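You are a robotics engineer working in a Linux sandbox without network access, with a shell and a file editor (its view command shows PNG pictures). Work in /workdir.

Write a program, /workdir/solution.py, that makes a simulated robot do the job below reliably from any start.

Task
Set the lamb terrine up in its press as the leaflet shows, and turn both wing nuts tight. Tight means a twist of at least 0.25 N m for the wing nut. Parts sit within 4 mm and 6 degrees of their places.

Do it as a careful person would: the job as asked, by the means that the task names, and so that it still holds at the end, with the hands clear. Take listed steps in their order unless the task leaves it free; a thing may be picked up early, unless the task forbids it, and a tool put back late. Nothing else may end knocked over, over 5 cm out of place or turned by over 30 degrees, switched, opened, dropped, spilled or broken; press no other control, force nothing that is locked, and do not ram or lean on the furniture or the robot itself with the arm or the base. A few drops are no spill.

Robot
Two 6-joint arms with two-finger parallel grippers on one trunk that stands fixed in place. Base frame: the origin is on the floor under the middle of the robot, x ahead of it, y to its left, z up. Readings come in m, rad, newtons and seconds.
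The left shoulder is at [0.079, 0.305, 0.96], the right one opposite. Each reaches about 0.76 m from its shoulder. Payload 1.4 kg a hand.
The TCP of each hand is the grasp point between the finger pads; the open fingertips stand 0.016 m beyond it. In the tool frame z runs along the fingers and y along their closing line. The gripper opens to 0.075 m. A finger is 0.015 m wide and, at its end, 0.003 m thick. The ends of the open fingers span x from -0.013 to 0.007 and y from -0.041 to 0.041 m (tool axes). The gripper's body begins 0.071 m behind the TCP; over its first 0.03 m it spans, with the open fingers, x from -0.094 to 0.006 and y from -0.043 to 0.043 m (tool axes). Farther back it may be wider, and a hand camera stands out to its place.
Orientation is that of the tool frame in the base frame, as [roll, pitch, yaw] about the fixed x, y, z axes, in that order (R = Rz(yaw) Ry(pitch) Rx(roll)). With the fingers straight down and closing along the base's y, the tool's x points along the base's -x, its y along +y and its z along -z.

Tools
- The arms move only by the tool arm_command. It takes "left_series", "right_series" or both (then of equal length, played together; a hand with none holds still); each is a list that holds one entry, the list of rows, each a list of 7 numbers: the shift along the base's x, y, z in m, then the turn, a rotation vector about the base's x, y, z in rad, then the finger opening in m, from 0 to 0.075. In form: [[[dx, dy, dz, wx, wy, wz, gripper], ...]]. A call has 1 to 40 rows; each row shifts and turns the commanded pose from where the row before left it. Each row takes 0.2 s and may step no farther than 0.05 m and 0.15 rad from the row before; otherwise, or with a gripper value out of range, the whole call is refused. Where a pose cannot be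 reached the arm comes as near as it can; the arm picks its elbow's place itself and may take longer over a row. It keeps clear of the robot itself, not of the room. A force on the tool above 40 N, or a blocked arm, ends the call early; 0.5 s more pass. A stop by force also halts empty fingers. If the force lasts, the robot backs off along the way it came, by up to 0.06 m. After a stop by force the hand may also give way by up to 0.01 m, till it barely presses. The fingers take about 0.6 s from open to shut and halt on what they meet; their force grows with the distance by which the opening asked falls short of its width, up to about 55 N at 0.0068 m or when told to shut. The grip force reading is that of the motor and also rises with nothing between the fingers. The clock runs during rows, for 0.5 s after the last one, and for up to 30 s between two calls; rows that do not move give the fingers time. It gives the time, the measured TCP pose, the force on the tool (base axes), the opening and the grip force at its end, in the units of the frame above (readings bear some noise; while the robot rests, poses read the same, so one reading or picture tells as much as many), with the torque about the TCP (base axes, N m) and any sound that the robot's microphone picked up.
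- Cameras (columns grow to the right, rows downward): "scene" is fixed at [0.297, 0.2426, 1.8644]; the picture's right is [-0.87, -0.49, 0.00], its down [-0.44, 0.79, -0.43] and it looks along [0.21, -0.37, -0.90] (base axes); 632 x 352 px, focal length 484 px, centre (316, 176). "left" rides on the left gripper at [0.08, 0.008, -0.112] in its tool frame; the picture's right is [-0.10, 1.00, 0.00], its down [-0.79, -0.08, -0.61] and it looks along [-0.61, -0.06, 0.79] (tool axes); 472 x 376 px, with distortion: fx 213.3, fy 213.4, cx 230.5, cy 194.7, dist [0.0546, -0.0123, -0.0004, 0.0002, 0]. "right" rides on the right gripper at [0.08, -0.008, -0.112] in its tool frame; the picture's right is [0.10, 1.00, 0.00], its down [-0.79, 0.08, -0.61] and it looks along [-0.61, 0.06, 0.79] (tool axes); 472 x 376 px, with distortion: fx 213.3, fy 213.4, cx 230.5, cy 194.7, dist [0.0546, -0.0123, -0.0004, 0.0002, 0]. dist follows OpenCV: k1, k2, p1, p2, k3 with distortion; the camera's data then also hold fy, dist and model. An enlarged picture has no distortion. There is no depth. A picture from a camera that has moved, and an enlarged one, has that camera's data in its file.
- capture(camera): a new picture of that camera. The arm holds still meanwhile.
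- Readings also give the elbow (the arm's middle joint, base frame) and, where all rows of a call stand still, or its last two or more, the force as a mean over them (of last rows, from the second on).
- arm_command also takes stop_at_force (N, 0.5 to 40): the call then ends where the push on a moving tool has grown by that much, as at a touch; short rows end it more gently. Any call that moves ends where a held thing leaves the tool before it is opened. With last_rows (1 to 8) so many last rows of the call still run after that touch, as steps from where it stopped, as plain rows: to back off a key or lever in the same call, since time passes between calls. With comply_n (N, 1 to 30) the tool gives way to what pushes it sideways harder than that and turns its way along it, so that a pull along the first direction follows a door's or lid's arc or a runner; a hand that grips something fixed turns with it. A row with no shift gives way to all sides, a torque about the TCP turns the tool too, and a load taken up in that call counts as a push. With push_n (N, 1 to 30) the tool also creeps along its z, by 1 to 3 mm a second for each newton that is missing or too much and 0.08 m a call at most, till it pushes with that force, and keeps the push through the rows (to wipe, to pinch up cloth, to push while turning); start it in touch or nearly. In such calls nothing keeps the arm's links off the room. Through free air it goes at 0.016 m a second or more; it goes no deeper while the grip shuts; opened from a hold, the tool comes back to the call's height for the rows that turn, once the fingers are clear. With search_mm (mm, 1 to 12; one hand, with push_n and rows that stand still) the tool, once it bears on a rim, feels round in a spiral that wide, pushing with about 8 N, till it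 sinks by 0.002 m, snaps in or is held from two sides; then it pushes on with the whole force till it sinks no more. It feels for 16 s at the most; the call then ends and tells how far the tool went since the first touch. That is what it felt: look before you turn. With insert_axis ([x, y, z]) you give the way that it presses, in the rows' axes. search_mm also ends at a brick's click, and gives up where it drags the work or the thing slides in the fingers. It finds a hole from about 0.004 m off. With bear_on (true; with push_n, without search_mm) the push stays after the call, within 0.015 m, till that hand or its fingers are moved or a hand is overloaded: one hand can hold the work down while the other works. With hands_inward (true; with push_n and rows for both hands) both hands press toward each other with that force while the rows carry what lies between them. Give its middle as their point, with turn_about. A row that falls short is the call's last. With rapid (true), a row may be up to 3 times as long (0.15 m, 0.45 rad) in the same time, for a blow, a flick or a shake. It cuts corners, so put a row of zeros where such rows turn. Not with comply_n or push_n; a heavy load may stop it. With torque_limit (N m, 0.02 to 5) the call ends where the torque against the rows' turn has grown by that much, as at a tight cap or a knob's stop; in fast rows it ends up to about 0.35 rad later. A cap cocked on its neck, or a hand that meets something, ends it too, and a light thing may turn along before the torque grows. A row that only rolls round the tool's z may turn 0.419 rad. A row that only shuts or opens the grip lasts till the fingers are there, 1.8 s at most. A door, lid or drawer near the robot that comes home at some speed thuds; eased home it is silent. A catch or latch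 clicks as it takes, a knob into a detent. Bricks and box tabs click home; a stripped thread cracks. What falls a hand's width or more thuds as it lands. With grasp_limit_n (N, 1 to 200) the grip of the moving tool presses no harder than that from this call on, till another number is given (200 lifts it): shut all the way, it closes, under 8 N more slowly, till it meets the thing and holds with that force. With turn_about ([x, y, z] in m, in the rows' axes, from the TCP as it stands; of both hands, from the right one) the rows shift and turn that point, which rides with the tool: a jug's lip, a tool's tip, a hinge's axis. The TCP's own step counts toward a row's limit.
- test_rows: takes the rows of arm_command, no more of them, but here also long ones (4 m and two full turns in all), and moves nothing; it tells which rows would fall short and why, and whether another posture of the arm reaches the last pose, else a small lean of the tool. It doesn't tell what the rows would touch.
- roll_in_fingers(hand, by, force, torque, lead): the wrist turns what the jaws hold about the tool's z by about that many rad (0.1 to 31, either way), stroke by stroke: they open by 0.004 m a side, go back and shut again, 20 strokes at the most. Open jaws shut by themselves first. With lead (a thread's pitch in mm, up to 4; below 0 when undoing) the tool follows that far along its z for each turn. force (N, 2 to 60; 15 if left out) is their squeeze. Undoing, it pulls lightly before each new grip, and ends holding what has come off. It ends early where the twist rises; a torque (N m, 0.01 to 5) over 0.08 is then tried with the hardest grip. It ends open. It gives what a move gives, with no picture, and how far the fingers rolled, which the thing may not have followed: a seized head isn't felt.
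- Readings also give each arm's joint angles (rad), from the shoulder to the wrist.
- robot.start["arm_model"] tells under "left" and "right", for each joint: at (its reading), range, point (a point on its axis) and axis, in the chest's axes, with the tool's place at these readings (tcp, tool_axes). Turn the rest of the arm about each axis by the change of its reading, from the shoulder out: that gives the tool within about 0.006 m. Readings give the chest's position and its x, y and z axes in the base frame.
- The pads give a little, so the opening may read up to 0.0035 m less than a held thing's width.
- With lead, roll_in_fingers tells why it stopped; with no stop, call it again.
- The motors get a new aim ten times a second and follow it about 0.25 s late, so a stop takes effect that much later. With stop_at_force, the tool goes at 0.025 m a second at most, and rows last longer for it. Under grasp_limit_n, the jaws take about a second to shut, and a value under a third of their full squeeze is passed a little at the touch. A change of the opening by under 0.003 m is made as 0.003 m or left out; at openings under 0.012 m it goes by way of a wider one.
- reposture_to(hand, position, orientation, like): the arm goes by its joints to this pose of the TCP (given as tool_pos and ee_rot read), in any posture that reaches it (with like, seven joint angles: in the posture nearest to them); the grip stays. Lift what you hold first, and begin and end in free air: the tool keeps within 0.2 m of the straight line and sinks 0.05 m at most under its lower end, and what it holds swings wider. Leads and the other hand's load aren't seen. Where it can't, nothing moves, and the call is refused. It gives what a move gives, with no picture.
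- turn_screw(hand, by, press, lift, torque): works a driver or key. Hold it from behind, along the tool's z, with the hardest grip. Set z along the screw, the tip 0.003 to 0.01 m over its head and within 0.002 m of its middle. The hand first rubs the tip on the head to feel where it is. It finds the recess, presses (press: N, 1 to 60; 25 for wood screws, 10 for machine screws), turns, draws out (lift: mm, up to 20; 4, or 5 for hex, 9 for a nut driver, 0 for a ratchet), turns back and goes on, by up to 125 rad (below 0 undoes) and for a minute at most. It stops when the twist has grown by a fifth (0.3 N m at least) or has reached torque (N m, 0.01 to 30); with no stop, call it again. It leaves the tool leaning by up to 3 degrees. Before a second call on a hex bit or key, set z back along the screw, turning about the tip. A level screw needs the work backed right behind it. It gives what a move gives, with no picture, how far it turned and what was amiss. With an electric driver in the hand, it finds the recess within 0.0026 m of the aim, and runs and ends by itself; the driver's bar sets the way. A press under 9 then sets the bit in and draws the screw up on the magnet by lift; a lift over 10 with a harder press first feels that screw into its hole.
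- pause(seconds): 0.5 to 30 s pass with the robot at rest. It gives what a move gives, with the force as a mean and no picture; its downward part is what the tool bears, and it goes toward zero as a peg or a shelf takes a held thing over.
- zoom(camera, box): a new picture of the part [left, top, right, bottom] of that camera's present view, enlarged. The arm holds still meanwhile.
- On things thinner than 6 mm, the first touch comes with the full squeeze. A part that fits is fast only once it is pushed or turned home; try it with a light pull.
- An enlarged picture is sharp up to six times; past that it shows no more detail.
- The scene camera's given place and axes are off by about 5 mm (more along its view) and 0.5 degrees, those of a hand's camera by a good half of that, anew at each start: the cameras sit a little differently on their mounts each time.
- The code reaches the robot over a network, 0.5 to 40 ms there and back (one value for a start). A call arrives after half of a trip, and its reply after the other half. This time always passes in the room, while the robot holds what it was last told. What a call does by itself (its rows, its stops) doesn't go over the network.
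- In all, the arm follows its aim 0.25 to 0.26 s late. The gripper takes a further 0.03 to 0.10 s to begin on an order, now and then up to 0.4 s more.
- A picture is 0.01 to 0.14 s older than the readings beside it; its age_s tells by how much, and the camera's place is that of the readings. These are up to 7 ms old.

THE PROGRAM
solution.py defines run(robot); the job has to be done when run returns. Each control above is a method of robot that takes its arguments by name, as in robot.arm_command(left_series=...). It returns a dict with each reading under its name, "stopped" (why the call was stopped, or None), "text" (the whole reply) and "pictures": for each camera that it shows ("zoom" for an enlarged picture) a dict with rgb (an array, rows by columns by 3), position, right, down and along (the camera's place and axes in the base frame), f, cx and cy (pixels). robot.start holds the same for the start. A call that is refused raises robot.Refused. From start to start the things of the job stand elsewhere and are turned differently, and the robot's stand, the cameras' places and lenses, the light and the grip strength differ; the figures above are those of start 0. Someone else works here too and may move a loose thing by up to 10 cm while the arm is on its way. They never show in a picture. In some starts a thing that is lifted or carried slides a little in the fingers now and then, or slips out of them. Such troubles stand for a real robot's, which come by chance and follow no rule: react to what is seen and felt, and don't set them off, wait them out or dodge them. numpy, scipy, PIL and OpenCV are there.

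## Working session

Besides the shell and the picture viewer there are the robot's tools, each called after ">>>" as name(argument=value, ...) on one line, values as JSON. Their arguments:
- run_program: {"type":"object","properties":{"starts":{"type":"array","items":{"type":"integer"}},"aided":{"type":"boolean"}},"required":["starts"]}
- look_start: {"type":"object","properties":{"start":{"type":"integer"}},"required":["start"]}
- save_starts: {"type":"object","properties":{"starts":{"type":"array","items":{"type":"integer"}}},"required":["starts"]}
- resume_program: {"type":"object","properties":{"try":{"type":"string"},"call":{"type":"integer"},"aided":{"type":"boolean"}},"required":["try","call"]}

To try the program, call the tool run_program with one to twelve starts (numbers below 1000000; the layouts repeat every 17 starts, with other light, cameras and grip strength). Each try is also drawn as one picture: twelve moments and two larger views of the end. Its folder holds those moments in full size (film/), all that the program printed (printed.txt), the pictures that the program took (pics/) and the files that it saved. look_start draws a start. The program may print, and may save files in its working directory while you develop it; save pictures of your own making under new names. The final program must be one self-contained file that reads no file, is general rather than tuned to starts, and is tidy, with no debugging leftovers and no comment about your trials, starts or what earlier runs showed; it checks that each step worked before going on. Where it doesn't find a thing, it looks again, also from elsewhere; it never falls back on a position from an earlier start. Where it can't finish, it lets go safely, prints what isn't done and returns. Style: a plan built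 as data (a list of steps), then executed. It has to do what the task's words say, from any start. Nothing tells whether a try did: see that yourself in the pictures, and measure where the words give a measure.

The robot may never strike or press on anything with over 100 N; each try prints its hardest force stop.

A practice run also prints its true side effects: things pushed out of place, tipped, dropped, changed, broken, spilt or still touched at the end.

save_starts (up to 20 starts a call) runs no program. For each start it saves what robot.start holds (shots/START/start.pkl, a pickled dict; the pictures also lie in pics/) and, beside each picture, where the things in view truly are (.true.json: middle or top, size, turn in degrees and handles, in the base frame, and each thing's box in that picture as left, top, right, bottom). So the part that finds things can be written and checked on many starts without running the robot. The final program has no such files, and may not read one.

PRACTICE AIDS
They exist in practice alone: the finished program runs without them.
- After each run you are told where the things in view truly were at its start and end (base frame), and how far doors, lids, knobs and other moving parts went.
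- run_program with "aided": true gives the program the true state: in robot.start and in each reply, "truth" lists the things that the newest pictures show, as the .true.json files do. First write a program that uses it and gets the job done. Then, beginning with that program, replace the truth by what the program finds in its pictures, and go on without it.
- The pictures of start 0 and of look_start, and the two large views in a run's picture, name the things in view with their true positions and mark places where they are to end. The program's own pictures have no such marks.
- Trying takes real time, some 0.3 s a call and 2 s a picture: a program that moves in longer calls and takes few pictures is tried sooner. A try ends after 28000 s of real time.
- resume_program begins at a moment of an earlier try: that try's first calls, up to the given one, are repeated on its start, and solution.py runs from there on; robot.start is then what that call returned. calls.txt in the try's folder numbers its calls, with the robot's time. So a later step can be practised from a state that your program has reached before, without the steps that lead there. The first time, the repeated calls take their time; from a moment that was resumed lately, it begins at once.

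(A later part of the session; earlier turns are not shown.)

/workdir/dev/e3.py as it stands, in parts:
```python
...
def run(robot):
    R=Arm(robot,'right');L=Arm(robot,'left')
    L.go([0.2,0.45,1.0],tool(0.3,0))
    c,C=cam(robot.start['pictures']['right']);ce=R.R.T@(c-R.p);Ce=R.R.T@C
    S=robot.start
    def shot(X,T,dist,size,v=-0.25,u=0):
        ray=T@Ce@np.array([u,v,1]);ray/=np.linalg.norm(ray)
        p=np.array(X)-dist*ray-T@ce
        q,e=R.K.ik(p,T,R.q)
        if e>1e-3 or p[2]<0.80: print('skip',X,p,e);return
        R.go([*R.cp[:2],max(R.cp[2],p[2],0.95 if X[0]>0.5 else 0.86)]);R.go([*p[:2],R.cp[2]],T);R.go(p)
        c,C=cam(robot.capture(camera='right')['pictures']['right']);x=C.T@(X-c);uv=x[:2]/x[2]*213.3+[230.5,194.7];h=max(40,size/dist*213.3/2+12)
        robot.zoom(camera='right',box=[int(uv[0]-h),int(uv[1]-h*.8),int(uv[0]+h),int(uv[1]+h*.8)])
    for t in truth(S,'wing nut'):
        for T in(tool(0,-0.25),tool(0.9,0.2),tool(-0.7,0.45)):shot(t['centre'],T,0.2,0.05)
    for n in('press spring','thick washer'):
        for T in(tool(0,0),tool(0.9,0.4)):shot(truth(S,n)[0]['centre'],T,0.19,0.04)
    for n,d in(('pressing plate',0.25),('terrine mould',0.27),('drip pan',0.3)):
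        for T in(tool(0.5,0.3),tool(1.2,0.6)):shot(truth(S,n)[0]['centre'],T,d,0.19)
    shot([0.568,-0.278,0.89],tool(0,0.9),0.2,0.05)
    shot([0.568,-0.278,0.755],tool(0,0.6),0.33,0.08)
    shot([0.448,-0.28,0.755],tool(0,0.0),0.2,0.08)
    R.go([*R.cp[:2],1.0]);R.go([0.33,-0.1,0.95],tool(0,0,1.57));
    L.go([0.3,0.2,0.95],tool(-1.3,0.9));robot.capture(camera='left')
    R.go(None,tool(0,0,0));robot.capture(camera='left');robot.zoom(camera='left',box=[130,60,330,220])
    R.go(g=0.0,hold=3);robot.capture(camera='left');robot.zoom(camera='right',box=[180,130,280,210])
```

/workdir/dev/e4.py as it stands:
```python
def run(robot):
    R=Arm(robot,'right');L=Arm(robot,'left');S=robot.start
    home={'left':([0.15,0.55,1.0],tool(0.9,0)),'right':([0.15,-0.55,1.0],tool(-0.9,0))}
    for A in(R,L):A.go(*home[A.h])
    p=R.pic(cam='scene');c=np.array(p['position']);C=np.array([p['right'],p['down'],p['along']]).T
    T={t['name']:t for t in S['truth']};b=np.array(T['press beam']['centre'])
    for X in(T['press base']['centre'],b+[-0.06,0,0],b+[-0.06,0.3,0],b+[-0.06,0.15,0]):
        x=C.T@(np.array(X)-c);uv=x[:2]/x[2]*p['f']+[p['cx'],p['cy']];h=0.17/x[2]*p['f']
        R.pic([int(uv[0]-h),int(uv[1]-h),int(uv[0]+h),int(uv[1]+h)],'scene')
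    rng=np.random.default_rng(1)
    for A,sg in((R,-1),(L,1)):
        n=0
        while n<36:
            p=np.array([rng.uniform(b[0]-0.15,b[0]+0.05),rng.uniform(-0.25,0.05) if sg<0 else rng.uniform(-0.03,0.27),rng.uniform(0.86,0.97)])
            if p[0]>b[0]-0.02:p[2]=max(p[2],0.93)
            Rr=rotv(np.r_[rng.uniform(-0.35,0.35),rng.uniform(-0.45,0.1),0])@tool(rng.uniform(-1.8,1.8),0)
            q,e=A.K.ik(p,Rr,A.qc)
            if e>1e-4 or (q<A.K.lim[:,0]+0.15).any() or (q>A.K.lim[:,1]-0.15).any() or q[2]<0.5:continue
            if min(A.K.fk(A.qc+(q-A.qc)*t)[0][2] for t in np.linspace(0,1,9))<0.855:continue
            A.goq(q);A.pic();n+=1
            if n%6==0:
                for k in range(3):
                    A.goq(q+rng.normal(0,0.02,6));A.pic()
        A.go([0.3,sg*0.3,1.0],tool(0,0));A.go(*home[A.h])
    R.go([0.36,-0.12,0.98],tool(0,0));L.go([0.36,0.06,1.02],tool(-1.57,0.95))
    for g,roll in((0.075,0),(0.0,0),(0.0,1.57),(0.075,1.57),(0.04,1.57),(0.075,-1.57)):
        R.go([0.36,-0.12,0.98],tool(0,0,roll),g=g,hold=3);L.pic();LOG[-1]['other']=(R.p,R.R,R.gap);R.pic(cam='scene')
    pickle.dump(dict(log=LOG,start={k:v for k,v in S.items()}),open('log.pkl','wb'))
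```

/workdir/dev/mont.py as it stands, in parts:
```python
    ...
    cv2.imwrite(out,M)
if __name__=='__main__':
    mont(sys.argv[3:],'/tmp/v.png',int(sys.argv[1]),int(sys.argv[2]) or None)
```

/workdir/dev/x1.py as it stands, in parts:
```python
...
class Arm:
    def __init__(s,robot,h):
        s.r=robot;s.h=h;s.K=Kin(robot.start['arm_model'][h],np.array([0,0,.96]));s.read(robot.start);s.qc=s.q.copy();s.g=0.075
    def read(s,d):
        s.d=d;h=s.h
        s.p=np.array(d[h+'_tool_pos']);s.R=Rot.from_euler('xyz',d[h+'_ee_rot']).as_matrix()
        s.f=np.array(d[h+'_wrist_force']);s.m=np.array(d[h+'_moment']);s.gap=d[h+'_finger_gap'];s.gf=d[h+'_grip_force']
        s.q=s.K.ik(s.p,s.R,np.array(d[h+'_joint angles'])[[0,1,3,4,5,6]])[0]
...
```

View /tmp/v.png

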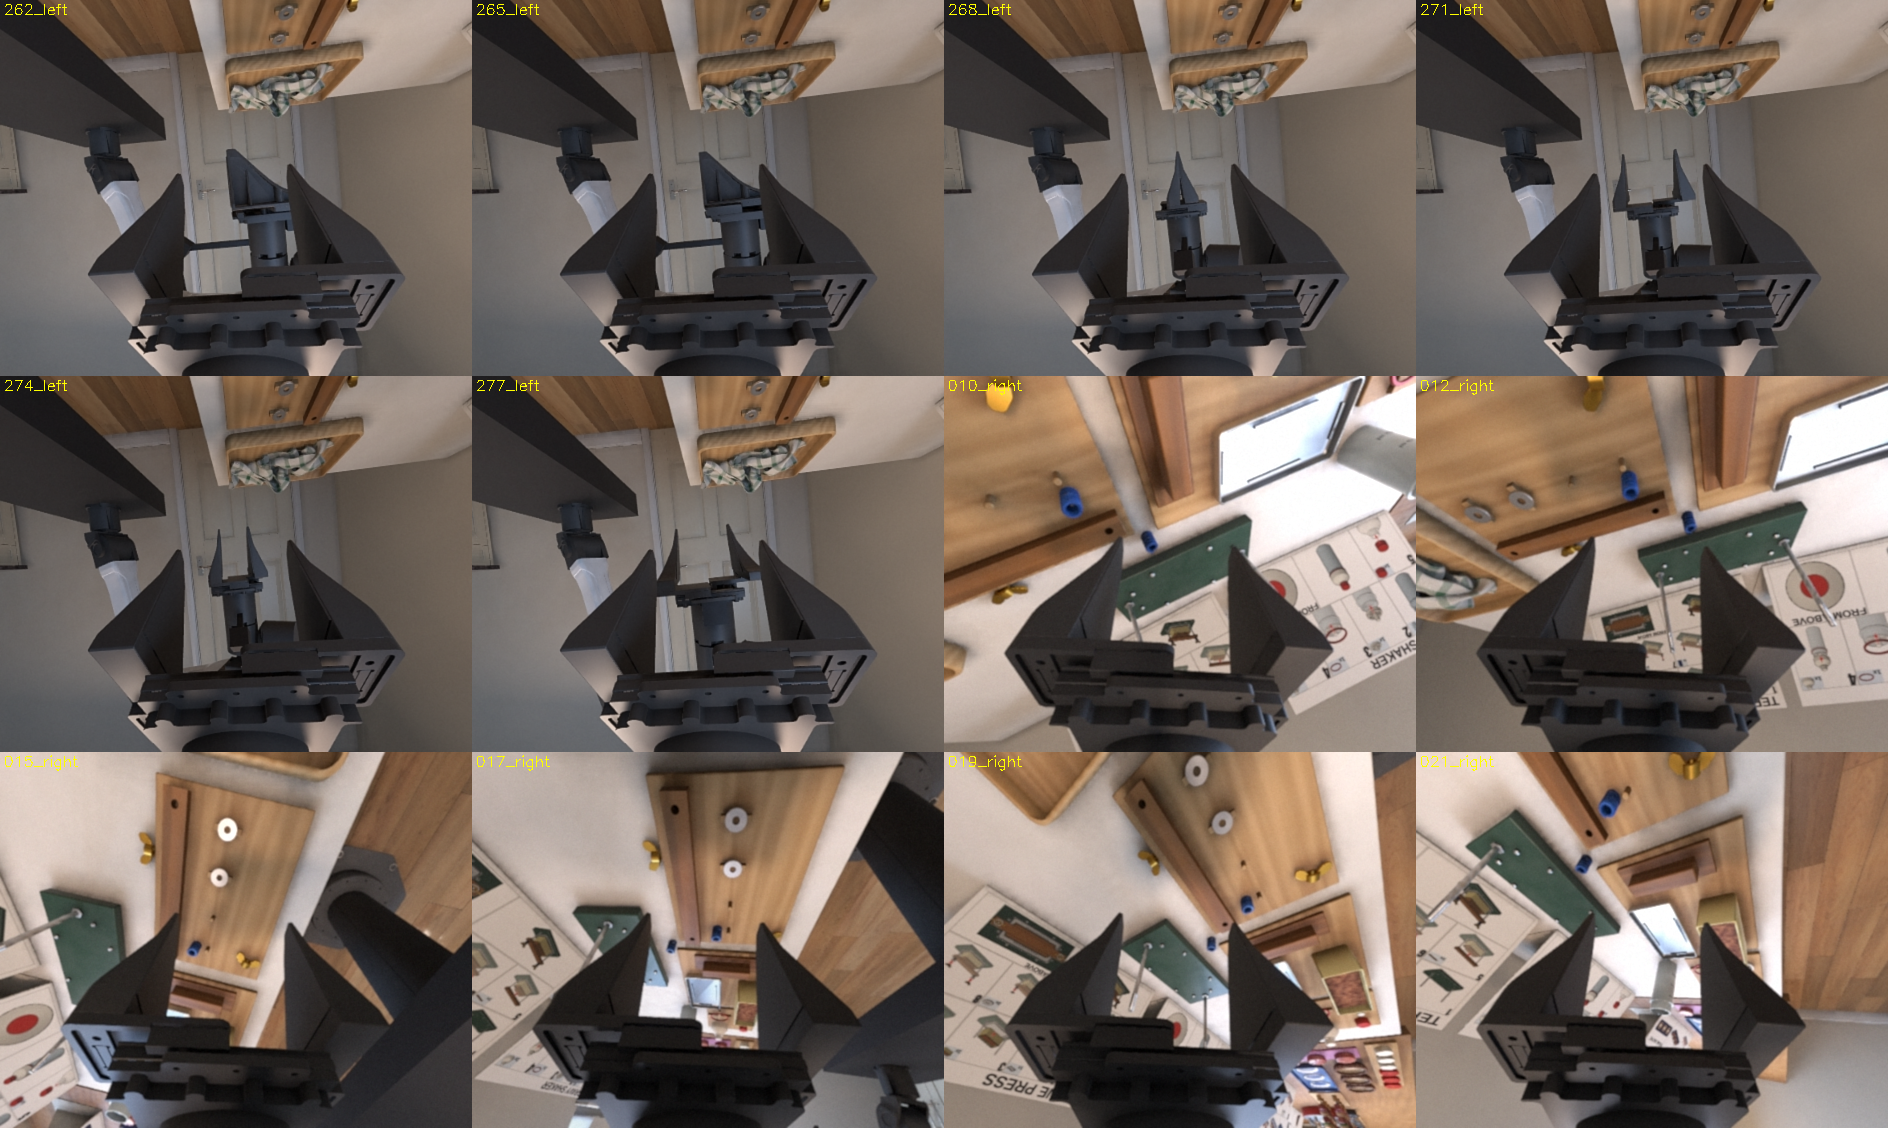

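```bash
cd /workdir/dev; cat > a_geom.py <<'E'
"""Sets a terrine up in its press and tightens the two wing nuts."""
import numpy as np
import cv2
from scipy.spatial import ConvexHull
from scipy.spatial.transform import Rotation

# ---------------------------------------------------------------- poses

X_AXIS, Y_AXIS, UP = np.eye(3)
MM = 0.001
DEG = np.pi / 180


def unit(v):
    v = np.asarray(v, float)
    return v / (np.linalg.norm(v, axis=-1, keepdims=True) + 1e-12)


def skew(v):
    return np.array([[0.0, -v[2], v[1]], [v[2], 0.0, -v[0]], [-v[1], v[0], 0.0]])


def turn(vector):
    """The rotation matrix of a rotation vector."""
    return cv2.Rodrigues(np.asarray(vector, float))[0]


def turn_vector(matrix):
    return Rotation.from_matrix(matrix).as_rotvec()


def pose(position=(0, 0, 0), rotation=None):
    out = np.eye(4)
    out[:3, 3] = position
    if rotation is not None:
        out[:3, :3] = rotation
    return out


def flat_pose(x, y, z, yaw):
    return pose((x, y, z), turn(UP * yaw))


def inverse(a):
    return pose(-a[:3, :3].T @ a[:3, 3], a[:3, :3].T)


def apply(a, points):
    return np.asarray(points) @ a[:3, :3].T + a[:3, 3]


def nudged(a, step):
    """Pose a, shifted by step[:3] and turned about its own origin by step[3:]."""
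    return pose(a[:3, 3] + step[:3], turn(step[3:]) @ a[:3, :3])


def shifted(a, offset):
    return pose(a[:3, 3] + offset, a[:3, :3])


def difference(a, b):
    """The step that nudges pose b onto pose a."""
    return np.r_[a[:3, 3] - b[:3, 3], turn_vector(a[:3, :3] @ b[:3, :3].T)]


def yaw_of(a):
    return np.arctan2(a[1, 0], a[0, 0])


def tilt_of(a):
    return np.arccos(np.clip(a[2, 2], -1, 1))


def wrap(angle, period=2 * np.pi):
    return (angle + period / 2) % period - period / 2


def twist_about(point, axes=np.eye(3)):
    """Maps a step (shift, turn about the point), given in these axes, to a twist about the origin."""
    out = np.zeros((6, 6))
    out[:3, :3] = out[3:, 3:] = axes
    out[:3, 3:] = skew(point) @ axes
    return out


def align(a, b):
    """The smallest rotation that takes direction a to direction b."""
    axis = np.cross(a, b)
    return turn(unit(axis) * np.arctan2(np.linalg.norm(axis), np.dot(a, b)))

E
cat > b_shape.py <<'E'

# ---------------------------------------------------------------- shapes

CREASE, OUTLINE, INNER, LIMB = range(4)


class Shape:
    """A rigid thing in its own frame: sampled edges for the cameras, convex solids for cover and clearance."""

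    def __init__(self, spacing):
        self.spacing = spacing
        self.rows, self.solids = [], []

    def sample(self, point, tangent, face_a, face_b, radius, kind, weight):
        self.rows.append(np.r_[point, unit(tangent), unit(face_a), unit(face_b), radius, kind, weight])

    def line(self, a, b, face_a, face_b, radius=0.0, kind=CREASE, weight=1.0, spacing=None):
        """A straight edge between two faces; a and b lie on the axis of its rounding."""
        a, b = np.asarray(a, float), np.asarray(b, float)
        count = max(1, round(np.linalg.norm(b - a) / (spacing or self.spacing) + 0.013))
        for share in (np.arange(count) + 0.5) / count:
            self.sample(a + share * (b - a), b - a, face_a, face_b, radius, kind, weight)

    def ring(self, centre, radius, facing, side=1, fillet=0.0, kind=CREASE, weight=1.0, count=24):
        """A circular edge between a face that looks up or down and a wall that looks out or in."""
        for angle in np.arange(count) * 2 * np.pi / count:
            out = np.array([np.cos(angle), np.sin(angle), 0.0])
            point = centre + out * (radius - side * fillet) - UP * facing * fillet
            wall = out * side if side else UP * facing
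            self.sample(point, np.cross(UP, out), UP * facing, wall, fillet, kind, weight)

    def frame(self, centre, length, width, corner, facing, side=1, fillet=0.0, kind=CREASE, weight=1.0):
        """The same for a rectangle with rounded corners."""
        half = np.array([length / 2, width / 2, 0.0])
        centre = np.asarray(centre, float) - UP * facing * fillet
        for out in (X_AXIS, Y_AXIS, -X_AXIS, -Y_AXIS):
            along = np.cross(UP, out)
            middle = centre + out * (abs(out @ half) - side * fillet)
            reach = along * (abs(along @ half) - corner)
            wall = out * side if side else UP * facing
            self.line(middle - reach, middle + reach, UP * facing, wall, fillet, kind, weight)

    def rod(self, centre, radius, low, high, weight=1.0, spacing=None):
        """The two sides of an upright cylinder."""
        for sign in (1, -1):
            self.line(centre + UP * low, centre + UP * high, UP, UP, sign * radius, LIMB, weight, spacing)

    def box(self, centre, length, width, low, high, corner=0.0, fillet=0.0, foot=1.0, solid=True):
        centre = np.asarray(centre, float)
        self.frame(centre + UP * high, length, width, corner, 1, 1, fillet)
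        if foot:
            self.frame(centre + UP * low, length, width, corner, -1, 1, fillet, weight=foot)
        for sx in (1, -1):
            for sy in (1, -1):
                axis = centre + [sx * (length / 2 - corner), sy * (width / 2 - corner), 0]
                self.line(axis + UP * (low + fillet), axis + UP * (high - fillet), X_AXIS * sx, Y_AXIS * sy,
                          corner, OUTLINE)
        if solid:
            self.block(centre, length, width, low, high)

    def block(self, centre, length, width, low, high):
        self.solid([np.add(centre, [x * length / 2, y * width / 2, z])
                    for x in (1, -1) for y in (1, -1) for z in (low, high)])

    def drum(self, centre, radius, low, high):
        self.solid([np.add(centre, [radius * np.cos(a), radius * np.sin(a), z])
                    for a in np.arange(10) * np.pi / 5 for z in (low, high)])

    def walls(self, length, width, thickness, low, high):
        for sign in (1, -1):
            self.block([0, sign * (width - thickness) / 2, 0], length, thickness, low, high)
            self.block([sign * (length - thickness) / 2, 0, 0], thickness, width, low, high)

    def solid(self, corners):
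        corners = np.array(corners, float)
        self.solids.append((corners, np.unique(ConvexHull(corners).equations.round(7), axis=0)))

    def finish(self):
        rows = np.array(self.rows).reshape(-1, 15)
        self.point, self.tangent, self.face_a, self.face_b = (rows[:, k:k + 3] for k in (0, 3, 6, 9))
        self.radius, self.kind, self.weight = rows[:, 12:].T
        self.corners = np.vstack([corners for corners, _ in self.solids])
        self.low, self.high = self.corners.min(0), self.corners.max(0)
        self.middle = (self.low + self.high) / 2
        self.size = np.linalg.norm(self.high - self.low)
        return self

    def edges(self, eye):
        """Indices and places of the edge samples that face an eye, and which of them are outlines."""
        ray = eye - self.point
        across = unit(np.cross(self.tangent, ray))
        bisector = unit(self.face_a + self.face_b)
        outward = across * np.sign(np.sum(across * bisector, 1) + 1e-9)[:, None]
        a, b = (np.sum(face * ray, 1) > 0 for face in (self.face_a, self.face_b))
        outline = (a != b) | (self.kind == LIMB)
        offset = np.where((self.kind == LIMB)[:, None], across, np.where(outline[:, None], outward, bisector))
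        shown = np.select([self.kind == CREASE, self.kind == OUTLINE, self.kind == INNER], [a | b, a != b, a & b], True)
        shown &= np.abs(np.sum(unit(ray) * self.tangent, 1)) < 0.97
        index = np.flatnonzero(shown)
        return index, (self.point + offset * self.radius[:, None])[index], outline[index]

    def covers(self, points, eye, grow=-0.4 * MM):
        """Which of the points this shape hides from the eye."""
        hidden = np.zeros(len(points), bool)
        ray = eye - points
        for _, planes in self.solids:
            start = points @ planes[:, :3].T + planes[:, 3] - grow
            slope = ray @ planes[:, :3].T
            crossing = -start / np.where(np.abs(slope) < 1e-12, 1e-12, slope)
            enter = np.where(slope < 0, crossing, 0).max(1)
            leave = np.where(slope >= 0, crossing, 1).min(1)
            hidden |= np.maximum(enter, 0) < np.minimum(leave, 1)
        return hidden

    def distance(self, points):
        """A lower bound of each point's distance from the shape; below zero inside it."""
        return np.min([(points @ planes[:, :3].T + planes[:, 3]).max(-1) for _, planes in self.solids], axis=0)

E
cat > dims.py <<'E'
from types import SimpleNamespace as NS
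ORIGIN=np.zeros(3)
DIM=dict(
 mould_board=dict(L=.27,W=.22,H=.01,f=.001),
 parts_board=dict(L=.27,W=.2,H=.01,f=.001),
 base=dict(L=.26,W=.125,H=.022,f=.002,c=.004,post=.11,pr=.004,top=.172,sx1=.055,sy1=.049,sx2=.092,sy2=.024,sr=.0035,sh=.005),
 pan=dict(L=.175,W=.089,H=.016,c=.008,t=.002,f=.0005,bl=.175,bw=.089,rx=.079,ry=.033,rl=.035,rs=.02,rz=.005,rw=.003),
 mould=dict(L=.15,W=.058,H=.06,c=.005,t=.003,f=.001,fill=.05),
 plate=dict(L=.142,W=.05,T=.008,bl=.1,bw=.022,H=.036,f=.001),
 beam=dict(L=.25,W=.03,H=.016,hole=.11,hr=.0047),
)
def build(name,d):
    d=NS(**d)
    if name.endswith('board'):
        s=Shape(.006);s.box(ORIGIN,d.L,d.W,0,d.H,.002,d.f,foot=.5)
    if name=='base':
        s=Shape(.005);s.box(ORIGIN,d.L,d.W,0,d.H,d.c,d.f,foot=.5)
        for a in(1,-1):
            c=X_AXIS*a*d.post
            s.rod(c,d.pr,d.H+.008,d.top-.002);s.drum(c,d.pr,d.H,d.top);s.ring(c+UP*d.top,d.pr,1,fillet=.001,kind=OUTLINE,count=12)
            for b in(1,-1):
                for x,y in((d.sx1,d.sy1),(d.sx2,d.sy2)):
                    c=np.array([a*x,b*y,0]);s.ring(c+UP*(d.H+d.sh),d.sr,1,fillet=.001,kind=OUTLINE,count=8);s.rod(c,d.sr,d.H,d.H+d.sh-.001)
    if name=='pan':
        s=Shape(.004);s.frame(UP*d.H,d.L,d.W,d.c,1,1,d.f);s.frame(UP*d.H,d.L-2*d.t,d.W-2*d.t,d.c,1,-1,d.f)
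        s.frame(ORIGIN,d.bl,d.bw,d.c,-1,1,.002,weight=.5);s.walls(d.L,d.W,d.t,0,d.H);s.block(ORIGIN,d.L,d.W,0,.002)
        for a in(1,-1):
            s.box([0,a*d.ry,0],2*d.rl,d.rw,.002,d.rz,0,.0005,foot=0);s.box([a*d.rx,0,0],d.rw,2*d.rs,.002,d.rz,0,.0005,foot=0)
    if name=='mould':
        s=Shape(.004);s.box(ORIGIN,d.L,d.W,0,d.H,d.c,d.f,foot=.5,solid=False);s.frame(UP*d.H,d.L-2*d.t,d.W-2*d.t,d.c,1,-1,d.f*.5)
        s.frame(UP*d.fill,d.L-2*d.t,d.W-2*d.t,d.c,1,-1,0,INNER);s.walls(d.L,d.W,d.t,0,d.H);s.block(ORIGIN,d.L,d.W,0,d.fill)
    if name=='plate':
        s=Shape(.004);s.box(ORIGIN,d.L,d.W,0,d.T,.002,d.f,foot=.7);s.box(ORIGIN,d.bl,d.bw,d.T,d.H,.002,d.f,foot=0)
        s.frame(UP*d.T,d.bl,d.bw,.002,1,1,0,INNER,.7)
    if name=='beam':
        s=Shape(.004);s.box(ORIGIN,d.L,d.W,0,d.H,foot=.7)
        for a in(1,-1): s.ring(np.array([a*d.hole,0,d.H]),d.hr,1,0,count=16)
    return s.finish()
E
cat > ov0.py <<'E'
exec(open('/workdir/dev/a_geom.py').read());exec(open('/workdir/dev/b_shape.py').read());exec(open('/workdir/dev/dims.py').read())
import pickle,sys
D=pickle.load(open('/workdir/runs/006_start10/log.pkl','rb'));L=D['log']
P=[l for l in L if l['k']=='pic']
names={'press base':'base','drip pan':'pan','terrine mould':'mould','pressing plate':'plate','press beam':'beam','mould board':'mould_board','press parts board':'parts_board'}
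T={}
for l in P:
    for t in l['truth'] or []:
        if t['name'] in names:T[names[t['name']]]=flat_pose(*t['centre'][:2],t['foot_top_z'][0],t['yaw']*DEG)
out=[]
for l in P[1:5]:
    p=l['pic'];C=pose(p['position'],np.array([p['right'],p['down'],p['along']]).T);im=cv2.resize(p['rgb'][...,::-1],None,fx=1.5,fy=1.5)
    for n,A in T.items():
        s=build(n,DIM[n]);eye=apply(inverse(A),C[:3,3]);i,pts,o=s.edges(eye);pts=pts[~s.covers(pts,eye)]
        x=apply(inverse(C)@A,pts);uv=x[:,:2]/x[:,2:]*p['f']+[p['cx'],p['cy']]
        for u in uv*1.5:cv2.circle(im,(int(u[0]),int(u[1])),1,(0,0,255),-1)
    out.append(im)
cv2.imwrite('/tmp/v.png',np.vstack([np.hstack(out[:2]),np.hstack(out[2:])]))
# gripper outline from the other camera
D=pickle.load(open('/workdir/runs/006_start7/log.pkl','rb'));out=[]
for l in [l for l in D['log'] if 'other' in l][:6]:
    out.append(cv2.resize(l['pic']['rgb'][130:280,170:320,::-1],None,fx=4,fy=4,interpolation=cv2.INTER_CUBIC))
cv2.imwrite('/tmp/v2.png',np.clip(np.vstack([np.hstack(out[:3]),np.hstack(out[3:])])*1.8,0,255))
E
python3 ov0.py
```

```text
[ WARN:0@1.578] global loadsave.cpp:1063 imwrite_ Unsupported depth image for selected encoder is fallbacked to CV_8U.
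```

View /tmp/v.png

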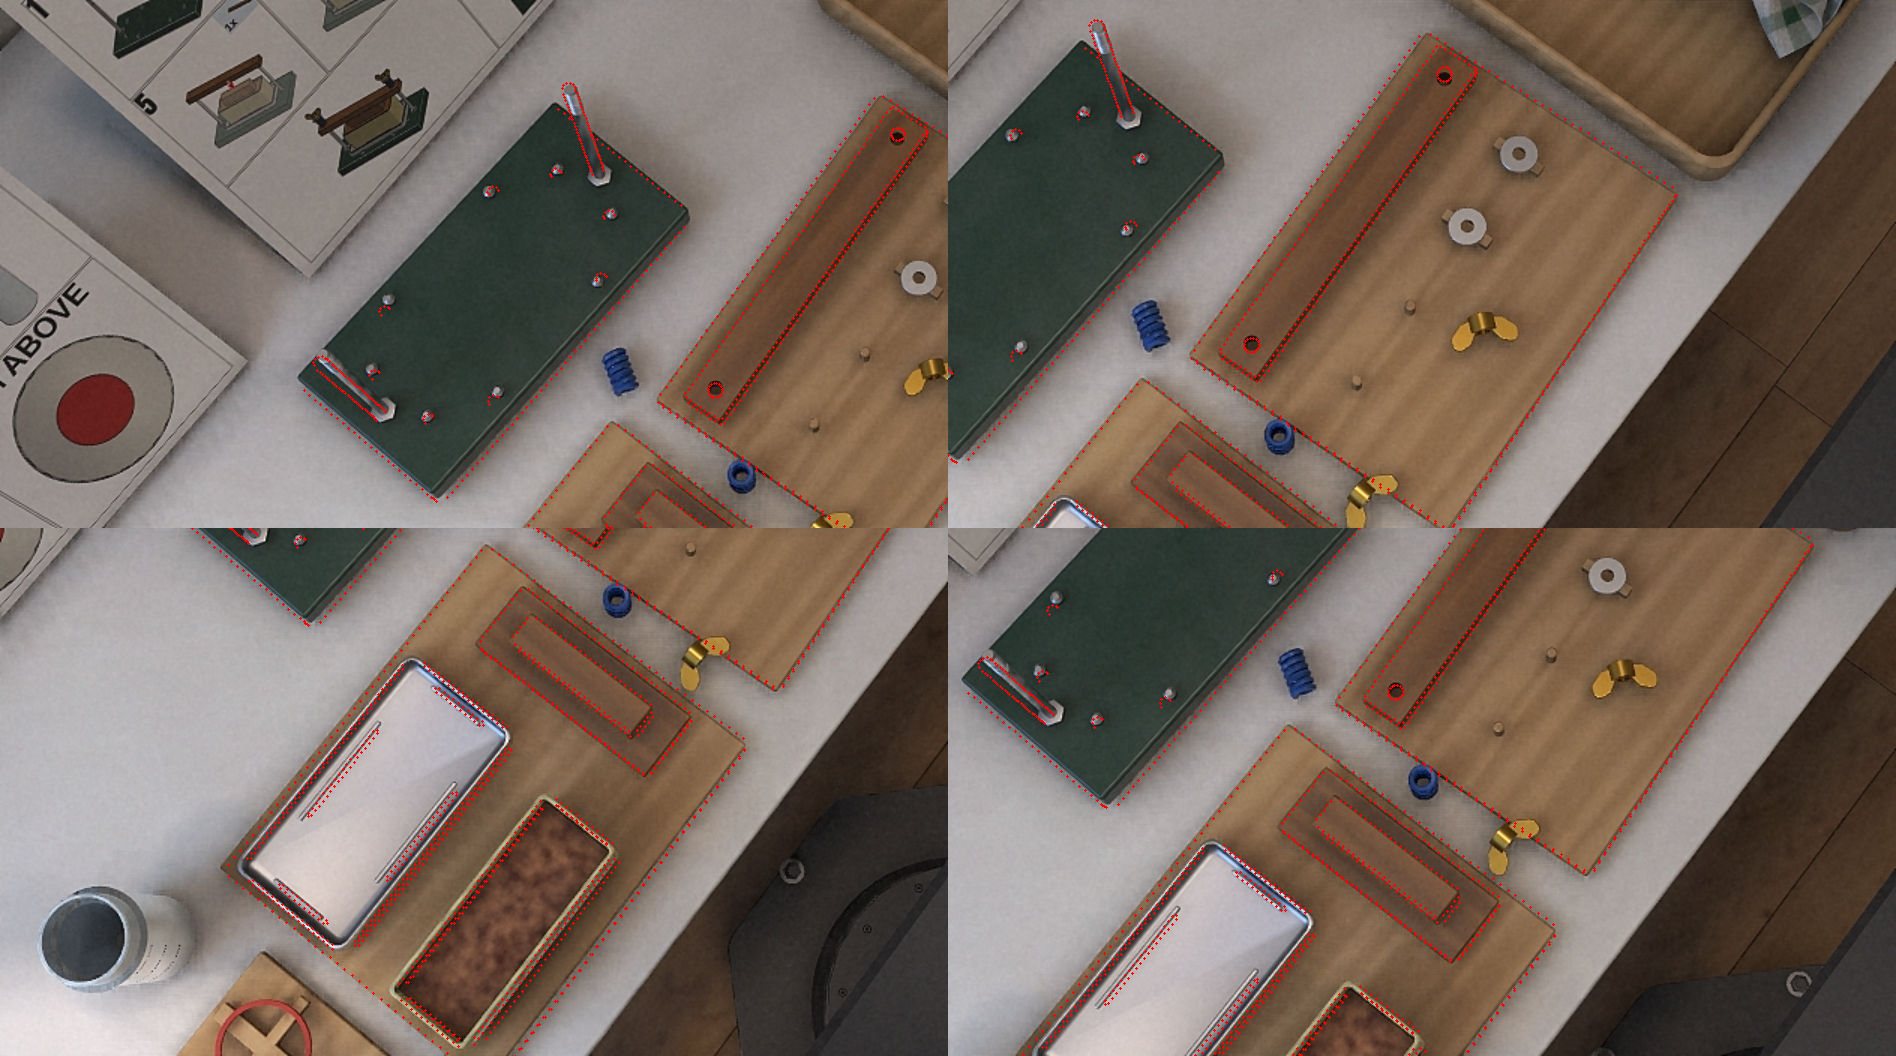

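View /tmp/v2.png

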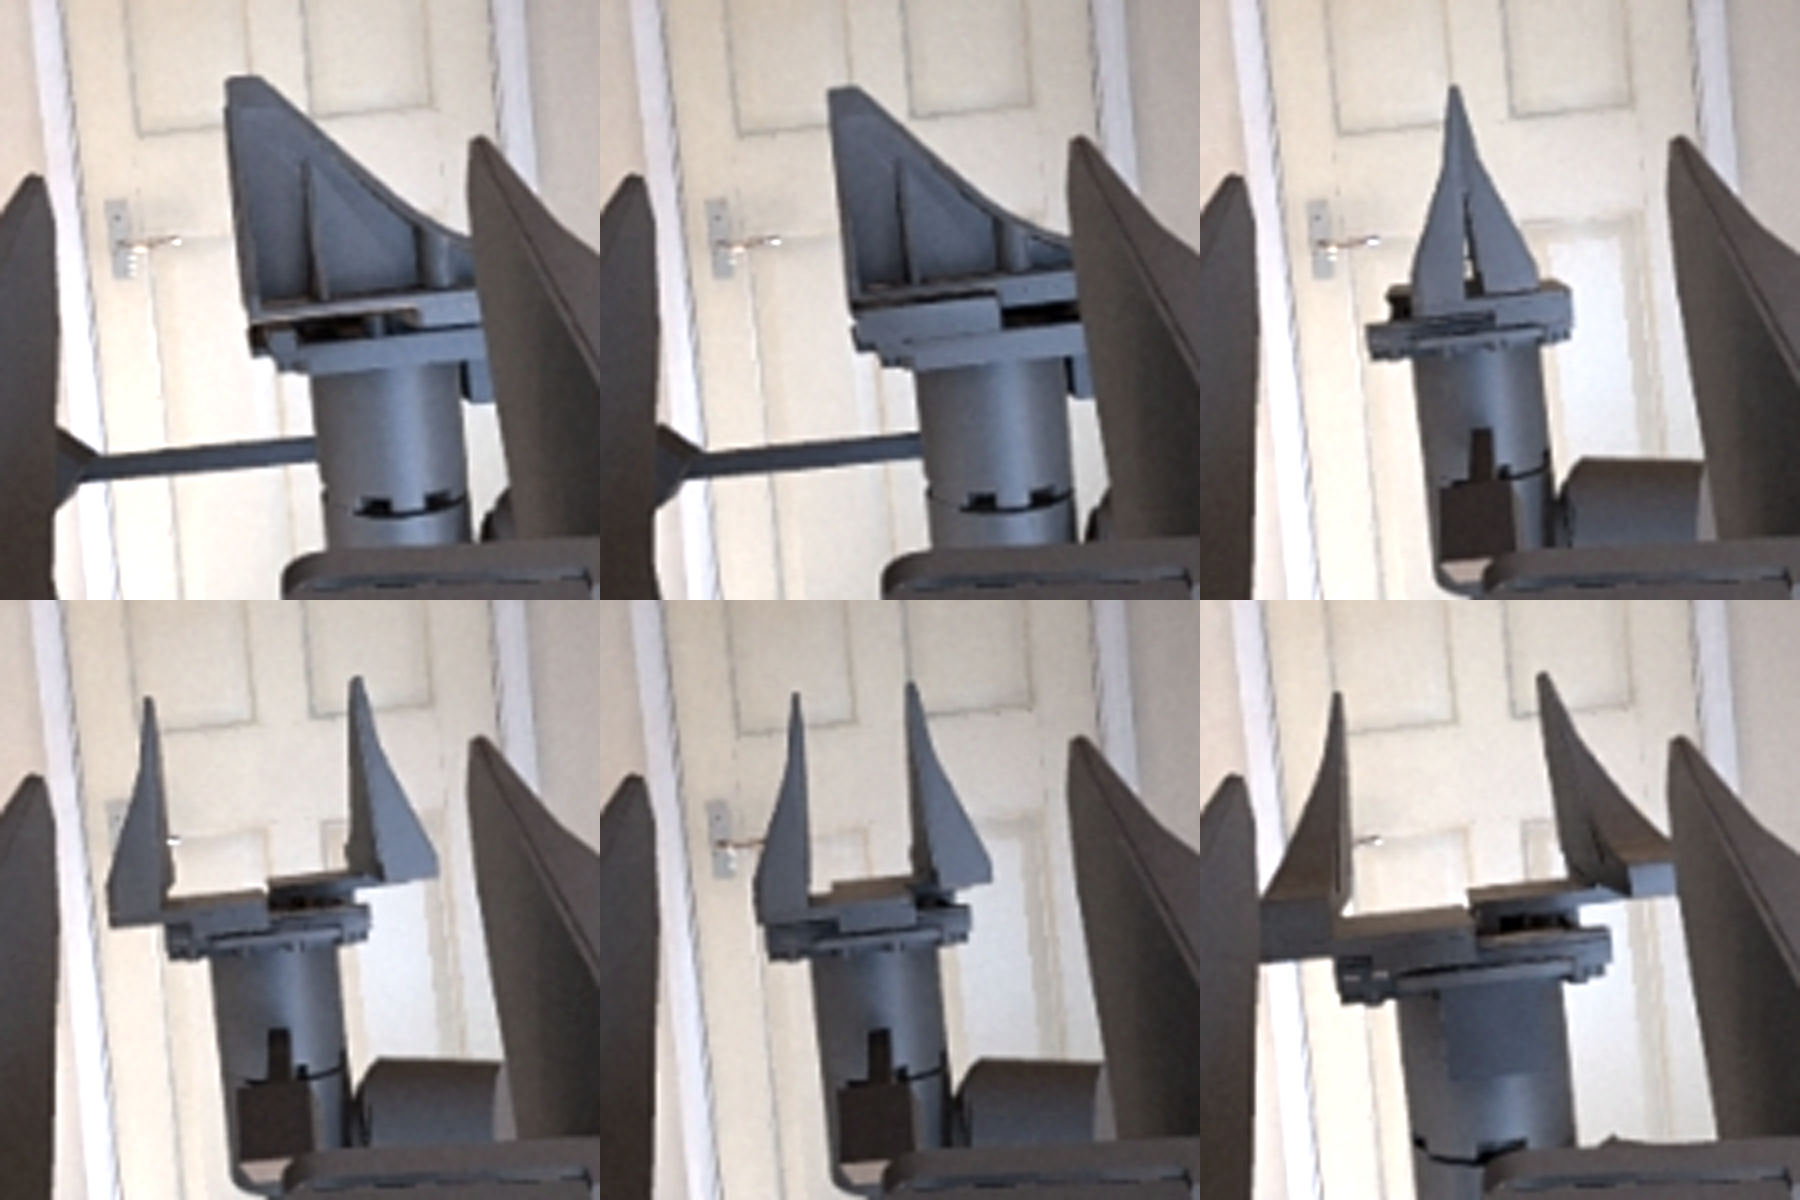

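```bash
cd /workdir/dev; cat > d_view.py <<'E'

# ---------------------------------------------------------------- pictures

class View:
    """One picture as a pinhole image, with the camera pose that the robot reports for it."""
    DIRECTIONS = 8

    def __init__(self, picture):
        self.f, self.centre = picture["f"], np.array([picture["cx"], picture["cy"]])
        self.rgb = np.ascontiguousarray(picture["rgb"], np.uint8)
        if picture.get("dist") is not None:
            lens = np.array([[self.f, 0, self.centre[0]], [0, picture.get("fy", self.f), self.centre[1]], [0, 0, 1]])
            ideal = lens.copy()
            ideal[1, 1] = self.f
            self.rgb = cv2.undistort(self.rgb, lens, np.array(picture["dist"], float), None, ideal)
        self.centre = self.centre - 0.5
        axes = np.array([picture["right"], picture["down"], picture["along"]]).T
        self.reported = pose(picture["position"], Rotation.from_matrix(axes).as_matrix())
        self.height, self.width = self.rgb.shape[:2]
        log = np.log(cv2.GaussianBlur(self.rgb.astype(np.float32), (0, 0), 0.8) + 14)
        red, green, blue = cv2.split(log)
        self.tone = cv2.merge([log.mean(2), 2.4 * (red - green), 2.0 * (blue - green)])
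        self.responses = {}

    def project(self, points):
        return points[..., :2] / np.maximum(points[..., 2:], 1e-3) * self.f + self.centre

    def rays(self, pixels):
        flat = (np.asarray(pixels, float) - self.centre) / self.f
        return np.concatenate([flat, np.ones_like(flat[..., :1])], -1)

    def inside(self, pixels, border=3):
        return ((pixels >= border) & (pixels <= [self.width - 1 - border, self.height - 1 - border])).all(-1)

    def response(self, level):
        """For each direction, how much there is an edge across it within about 2**level pixels."""
        if level not in self.responses:
            smooth = cv2.GaussianBlur(self.tone, (0, 0), 0.8 + 0.25 * level)
            dx, dy = (cv2.Sobel(smooth, cv2.CV_32F, *order, scale=1 / 8) for order in ((1, 0), (0, 1)))
            xx, xy, yy = ((a * b).sum(2) for a, b in ((dx, dx), (dx, dy), (dy, dy)))
            total = xx + yy + 1e-9
            strength = total / (total + 0.02 ** 2) * (0.6 + 0.4 * total / (total + 0.08 ** 2))
            maps = []
            reach = 2 ** level
            disc = cv2.getStructuringElement(cv2.MORPH_RECT, (reach | 1, reach | 1))
            for angle in np.arange(self.DIRECTIONS) * np.pi / self.DIRECTIONS:
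                c, s = np.float32(np.cos(angle)), np.float32(np.sin(angle))
                share = (c * c * xx + 2 * c * s * xy + s * s * yy) / total
                maps.append(cv2.GaussianBlur(cv2.dilate(strength * share ** 4, disc), (0, 0), 0.5 * reach))
            self.responses[level] = np.array(maps)
        return self.responses[level]

    def edge_support(self, pixels, normals, level):
        direction = np.round(np.arctan2(normals[..., 1], normals[..., 0]) / np.pi * self.DIRECTIONS).astype(int)
        column = np.clip(pixels[..., 0] + 0.5, 0, self.width - 1).astype(int)
        row = np.clip(pixels[..., 1] + 0.5, 0, self.height - 1).astype(int)
        return self.response(level)[direction % self.DIRECTIONS, row, column]

    def nearest_edges(self, pixels, normals, spread):
        """The offset along each normal to the likeliest edge, and how clear that edge is (0 to 1)."""
        reach = int(2.5 * spread + 3)
        steps = np.arange(-reach, reach + 1)
        along = normals[:, ::-1] * [1, -1]
        profile = 0
        for side in (-1.5, 0, 1.5):
            at = ((pixels + side * along)[:, None] + normals[:, None] * steps[:, None]).astype(np.float32)
            profile = profile + cv2.remap(self.tone, at, None, cv2.INTER_LINEAR, borderMode=cv2.BORDER_REPLICATE) / 3
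        # The slope is taken on linear brightness so that blur does not draw an edge toward its dark side.
        light = np.exp(profile[..., :1])
        slope = np.linalg.norm((profile[:, 2:] - profile[:, :-2]) * (light / light.mean(1, keepdims=True))[:, 1:-1], axis=2) / 2
        before, middle, after = slope[:, :-2], slope[:, 1:-1], slope[:, 2:]
        offset = steps[2:-2] + np.clip(0.5 * (before - after) / np.minimum(before - 2 * middle + after, -1e-9), -0.5, 0.5)
        merit = np.where((middle >= before) & (middle > after), middle, 0) * np.exp(-0.5 * (offset / spread) ** 2)
        best = np.arange(len(pixels)), merit.argmax(1)
        peak = np.where(merit[best] > 0, middle[best], 0)
        return offset[best], peak ** 2 / (peak ** 2 + 0.018 ** 2)


class Contour:
    """The visible edge samples of one shape in one view."""

    def __init__(self, view, shape, place, covers, most=350):
        eye = inverse(place)[:3, 3]
        index, local, outline = shape.edges(eye)
        points = apply(place, local)
        keep = np.flatnonzero(view.inside(view.project(points)) & (points[:, 2] > 0.02))
        keep = keep[~shape.covers(local[keep], eye)]
        for other, other_place, grow in covers:
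            if len(keep):
                back = inverse(other_place)
                keep = keep[~other.covers(apply(back, points[keep]), back[:3, 3], grow)]
        if len(keep) > most:
            keep = keep[np.linspace(0, len(keep) - 1, most).astype(int)]
        self.view, self.index, self.local = view, index[keep], local[keep]
        self.tangent = shape.tangent[self.index]
        self.weight = shape.weight[self.index] * np.where(outline[keep], 1.0, 0.6)
        self.move(place)

    def move(self, place):
        self.points = apply(place, self.local)
        self.pixels = self.view.project(self.points)
        heading = self.view.project(self.points + self.tangent @ place[:3, :3].T * 1e-4) - self.pixels
        self.normals = unit(heading[:, ::-1] * [1, -1])
        self.scale = self.view.f / np.maximum(self.points[:, 2], 0.02)

    def gradient(self, direction):
        """How each pixel moves along the given image direction for a twist about the camera."""
        direction = np.broadcast_to(direction, self.pixels.shape)
        flat = self.points[:, :2] / self.points[:, 2:]
        pull = np.c_[direction, -np.sum(direction * flat, 1)] * self.scale[:, None]
        return np.c_[pull, np.cross(self.points, pull)]

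    def support(self):
        """The share of the samples that lie on an edge of the picture."""
        if len(self.index) < 6:
            return 0.0
        tolerance = 0.8 + 0.4 * MM * np.median(self.scale)
        offset, clear = self.view.nearest_edges(self.pixels, self.normals, tolerance)
        return np.average(clear * np.exp(-0.5 * (offset / tolerance) ** 2), weights=self.weight)


def coarse_fit(view, contours, twists, random):
    """Searches the whole prior, in whitened coordinates, for the step that lays the contours on edges."""
    motion = np.concatenate([np.stack([c.gradient(d) @ t for d in np.eye(2)], 1) for c, t in zip(contours, twists)])
    pixels, normals = (np.concatenate([getattr(c, key) for c in contours]) for key in ("pixels", "normals"))
    weight = np.concatenate([c.weight * np.sqrt(60 / max(len(c.weight), 15)) for c in contours])
    keep = random.permutation(len(pixels))[:260]
    motion, pixels, normals, weight = motion[keep], pixels[keep], normals[keep], weight[keep]
    _, gains, modes = np.linalg.svd(motion.reshape(-1, motion.shape[2]) / np.sqrt(len(keep)), full_matrices=False)
    modes = modes[:12][gains[:12] > 0.7]
    if not len(modes):
        return np.zeros(motion.shape[2])
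    gains, motion = gains[:len(modes)], (motion @ modes.T).astype(np.float32)

    def merit(steps, level):
        moved = pixels + np.moveaxis(motion @ steps.T.astype(np.float32), 2, 0)
        return 70 * view.edge_support(moved, normals, level) @ weight / weight.sum() - 0.5 * np.sum(steps ** 2, 1)

    top = int(np.clip(np.log2(gains[0] / 1.5), 0, 4))
    steps = random.normal(0, 1.15, (2500, len(modes)))
    steps[0] = 0
    steps = steps[np.argsort(-merit(steps, top))[:60]]
    for level in np.repeat(np.arange(top, -1, -1), 2):
        spread = np.minimum(0.7, 0.55 * 2 ** level / gains)
        trials = steps[:, None] + random.normal(0, 1, (len(steps), 900 // len(steps), len(modes))) * spread
        trials[:, 0] = steps
        merits = merit(trials.reshape(-1, len(modes)), level).reshape(len(steps), -1)
        steps = trials[np.arange(len(steps)), merits.argmax(1)][np.argsort(-merits.max(1))[:max(6, len(steps) * 3 // 5)]]
    return steps[0] @ modes


def edge_equations(contour, twist, spread):
    """The weighted normal equations that draw a contour onto its nearest edges."""
    noise = np.hypot(0.5, 0.25 * MM * contour.scale)
    width = max(spread, 1.2 * np.median(noise))
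    offset, clear = contour.view.nearest_edges(contour.pixels, contour.normals, width)
    weight = contour.weight * clear / (1 + (offset / (0.7 * width)) ** 2) ** 2 / noise ** 2
    weight /= max(1.0, len(offset) / 40)
    rows = contour.gradient(contour.normals) @ twist
    return rows.T * weight @ rows, rows.T @ (weight * offset)

E
cat > cal1.py <<'E'
for f in('a_geom','b_shape','dims','d_view'):exec(open(f'/workdir/dev/{f}.py').read())
import pickle,sys,time
np.set_printoptions(precision=4,suppress=True,linewidth=170)
names={'press base':'base','drip pan':'pan','terrine mould':'mould','pressing plate':'plate','press beam':'beam','mould board':'mould_board','press parts board':'parts_board'}
def gripper(gap):
    s=Shape(.003)
    for a in(1,-1):
        sec=[(0.016,-0.008,0.003),(-0.008,-0.03,0.007),(-0.04,-0.065,0.016),(-0.058,-0.095,0.023),(-0.072,-0.095,0.023)]
        for p,q in zip(sec,sec[1:]):
            s.solid([[x,a*(gap/2+y),z] for z,xb,t in(p,q) for x in(xb,0.006) for y in(0,t)])
    s.block([-0.044,0,0],.1,.09,-.1,-.068);s.drum([-0.044,0,0],.032,-.2,-.1)
    return s.finish()
def fit1(v,C,T,S,cov,covers,rng):
    Lc=np.linalg.cholesky(cov);z=np.zeros(6)
    def cons(C):
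        iC=inverse(C);pl={n:iC@T[n] for n in T}
        out={n:Contour(v,S[n],pl[n],covers+[(S[m],pl[m],0.0 if 'board' not in m else -.0004) for m in T if m!=n]) for n in T}
        return {n:c for n,c in out.items() if len(c.index)>10}
    tw=-twist_about(np.zeros(3),C[:3,:3].T)@Lc
    cs=cons(C);z=coarse_fit(v,list(cs.values()),[tw]*len(cs),rng)
    for k,sp in enumerate((4,3,2,2,1.5,1,1,1)):
        C1=nudged(C,Lc@z)
        if k in(0,3):cs=cons(C1)
        H=np.eye(6);g=-z
        for n,c in cs.items():
            c.move(inverse(C1)@T[n]);h,b=edge_equations(c,tw,sp);H=H+h;g=g+b
        z=z+np.linalg.solve(H,g)
    return nudged(C,Lc@z),cs
def draw(v,cs,k=1):
    im=cv2.resize(v.rgb[...,::-1],None,fx=k,fy=k,interpolation=cv2.INTER_CUBIC)
    for c in cs:
        for u in (c.pixels+.5)*k-.5:cv2.circle(im,(int(u[0]*16),int(u[1]*16)),10,(0,0,255),-1,cv2.LINE_AA,4)
    return im
if __name__=='__main__':
  for st in(10,7):
    D=pickle.load(open(f'/workdir/runs/006_start{st}/log.pkl','rb'));P=[l for l in D['log'] if l['k']=='pic'][:-12]
    T={}
    for l in P:
        for t in l['truth'] or []:
            if t['name'] in names:T[names[t['name']]]=flat_pose(*t['centre'][:2],t['foot_top_z'][0],t['yaw']*DEG)
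    S={n:build(n,DIM[n]) for n in T};rng=np.random.default_rng(0);ims=[];res=[];t0=time.time();prev={}
    for l in P[1:]:
        v=View(l['pic']);covers=[]
        if l['h']!='scene':covers=[(gripper(l['gap']),inverse(v.reported)@pose(l['p'],l['R']),0.004)]
        sg=np.r_[[.006]*3,[.6*DEG if l['h']=='scene' else 2.5*DEG]*3]
        C,cs=fit1(v,v.reported,T,S,np.diag(sg**2),covers,rng)
        sup=np.average([c.support() for c in cs.values()],weights=[len(c.index) for c in cs.values()]);res.append((l,C,sup))
        if len(ims)<16:ims.append(draw(v,cs.values())[:376,:472]) if l['h']!='scene' else 0
    print(time.time()-t0,np.array([r[2] for r in res]).round(2))
    pickle.dump((res,T,D['start']['arm_model']),open(f'/tmp/cal{st}.pkl','wb'))
  cv2.imwrite('/tmp/v.png',np.vstack([np.hstack(ims[i:i+4]) for i in(0,4,8)]))
E
python3 cal1.py
```

```text
26.118606567382812 [0.79 0.84 0.84 0.79 0.68 0.76 0.75 0.73 0.69 0.75 0.76 0.75 0.75 0.71 0.75 0.83 0.69 0.73 0.75 0.74 0.75 0.74 0.77 0.72 0.72 0.71 0.67 0.7  0.69 0.71 0.71 0.71 0.85
 0.83 0.63 0.68 0.75 0.77 0.77 0.75 0.73 0.72 0.79 0.68 0.66 0.75 0.76 0.77 0.76 0.72 0.77 0.74 0.69 0.77 0.69 0.72 0.68 0.68 0.73 0.64 0.73 0.76 0.77 0.71 0.72 0.72
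 0.71 0.62 0.66 0.76 0.67 0.57 0.78 0.77 0.77 0.78 0.7  0.76 0.71 0.73 0.79 0.77 0.78 0.78 0.76 0.73 0.72 0.74 0.73 0.76 0.77 0.78 0.77 0.77 0.71 0.79 0.75 0.66 0.71
 0.77 0.77 0.77 0.76 0.82 0.71 0.74 0.77 0.67 0.68 0.67 0.7  0.66]
26.15098285675049 [0.74 0.86 0.79 0.81 0.73 0.76 0.85 0.77 0.79 0.77 0.77 0.77 0.78 0.78 0.74 0.78 0.76 0.77 0.74 0.73 0.7  0.75 0.77 0.73 0.8  0.77 0.76 0.77 0.77 0.75 0.76 0.79 0.9
 0.71 0.77 0.69 0.78 0.77 0.77 0.76 0.75 0.72 0.76 0.84 0.73 0.82 0.82 0.84 0.83 0.8  0.78 0.73 0.73 0.84 0.78 0.79 0.79 0.77 0.72 0.8  0.74 0.66 0.76 0.68 0.66 0.68
 0.73 0.81 0.75 0.73 0.63 0.79 0.78 0.78 0.79 0.78 0.75 0.71 0.72 0.71 0.78 0.74 0.73 0.74 0.74 0.71 0.72 0.68 0.78 0.8  0.76 0.77 0.76 0.76 0.79 0.64 0.72 0.71 0.78
 0.8  0.76 0.8  0.8  0.8  0.72 0.67 0.7  0.72 0.71 0.78 0.73 0.74]
```

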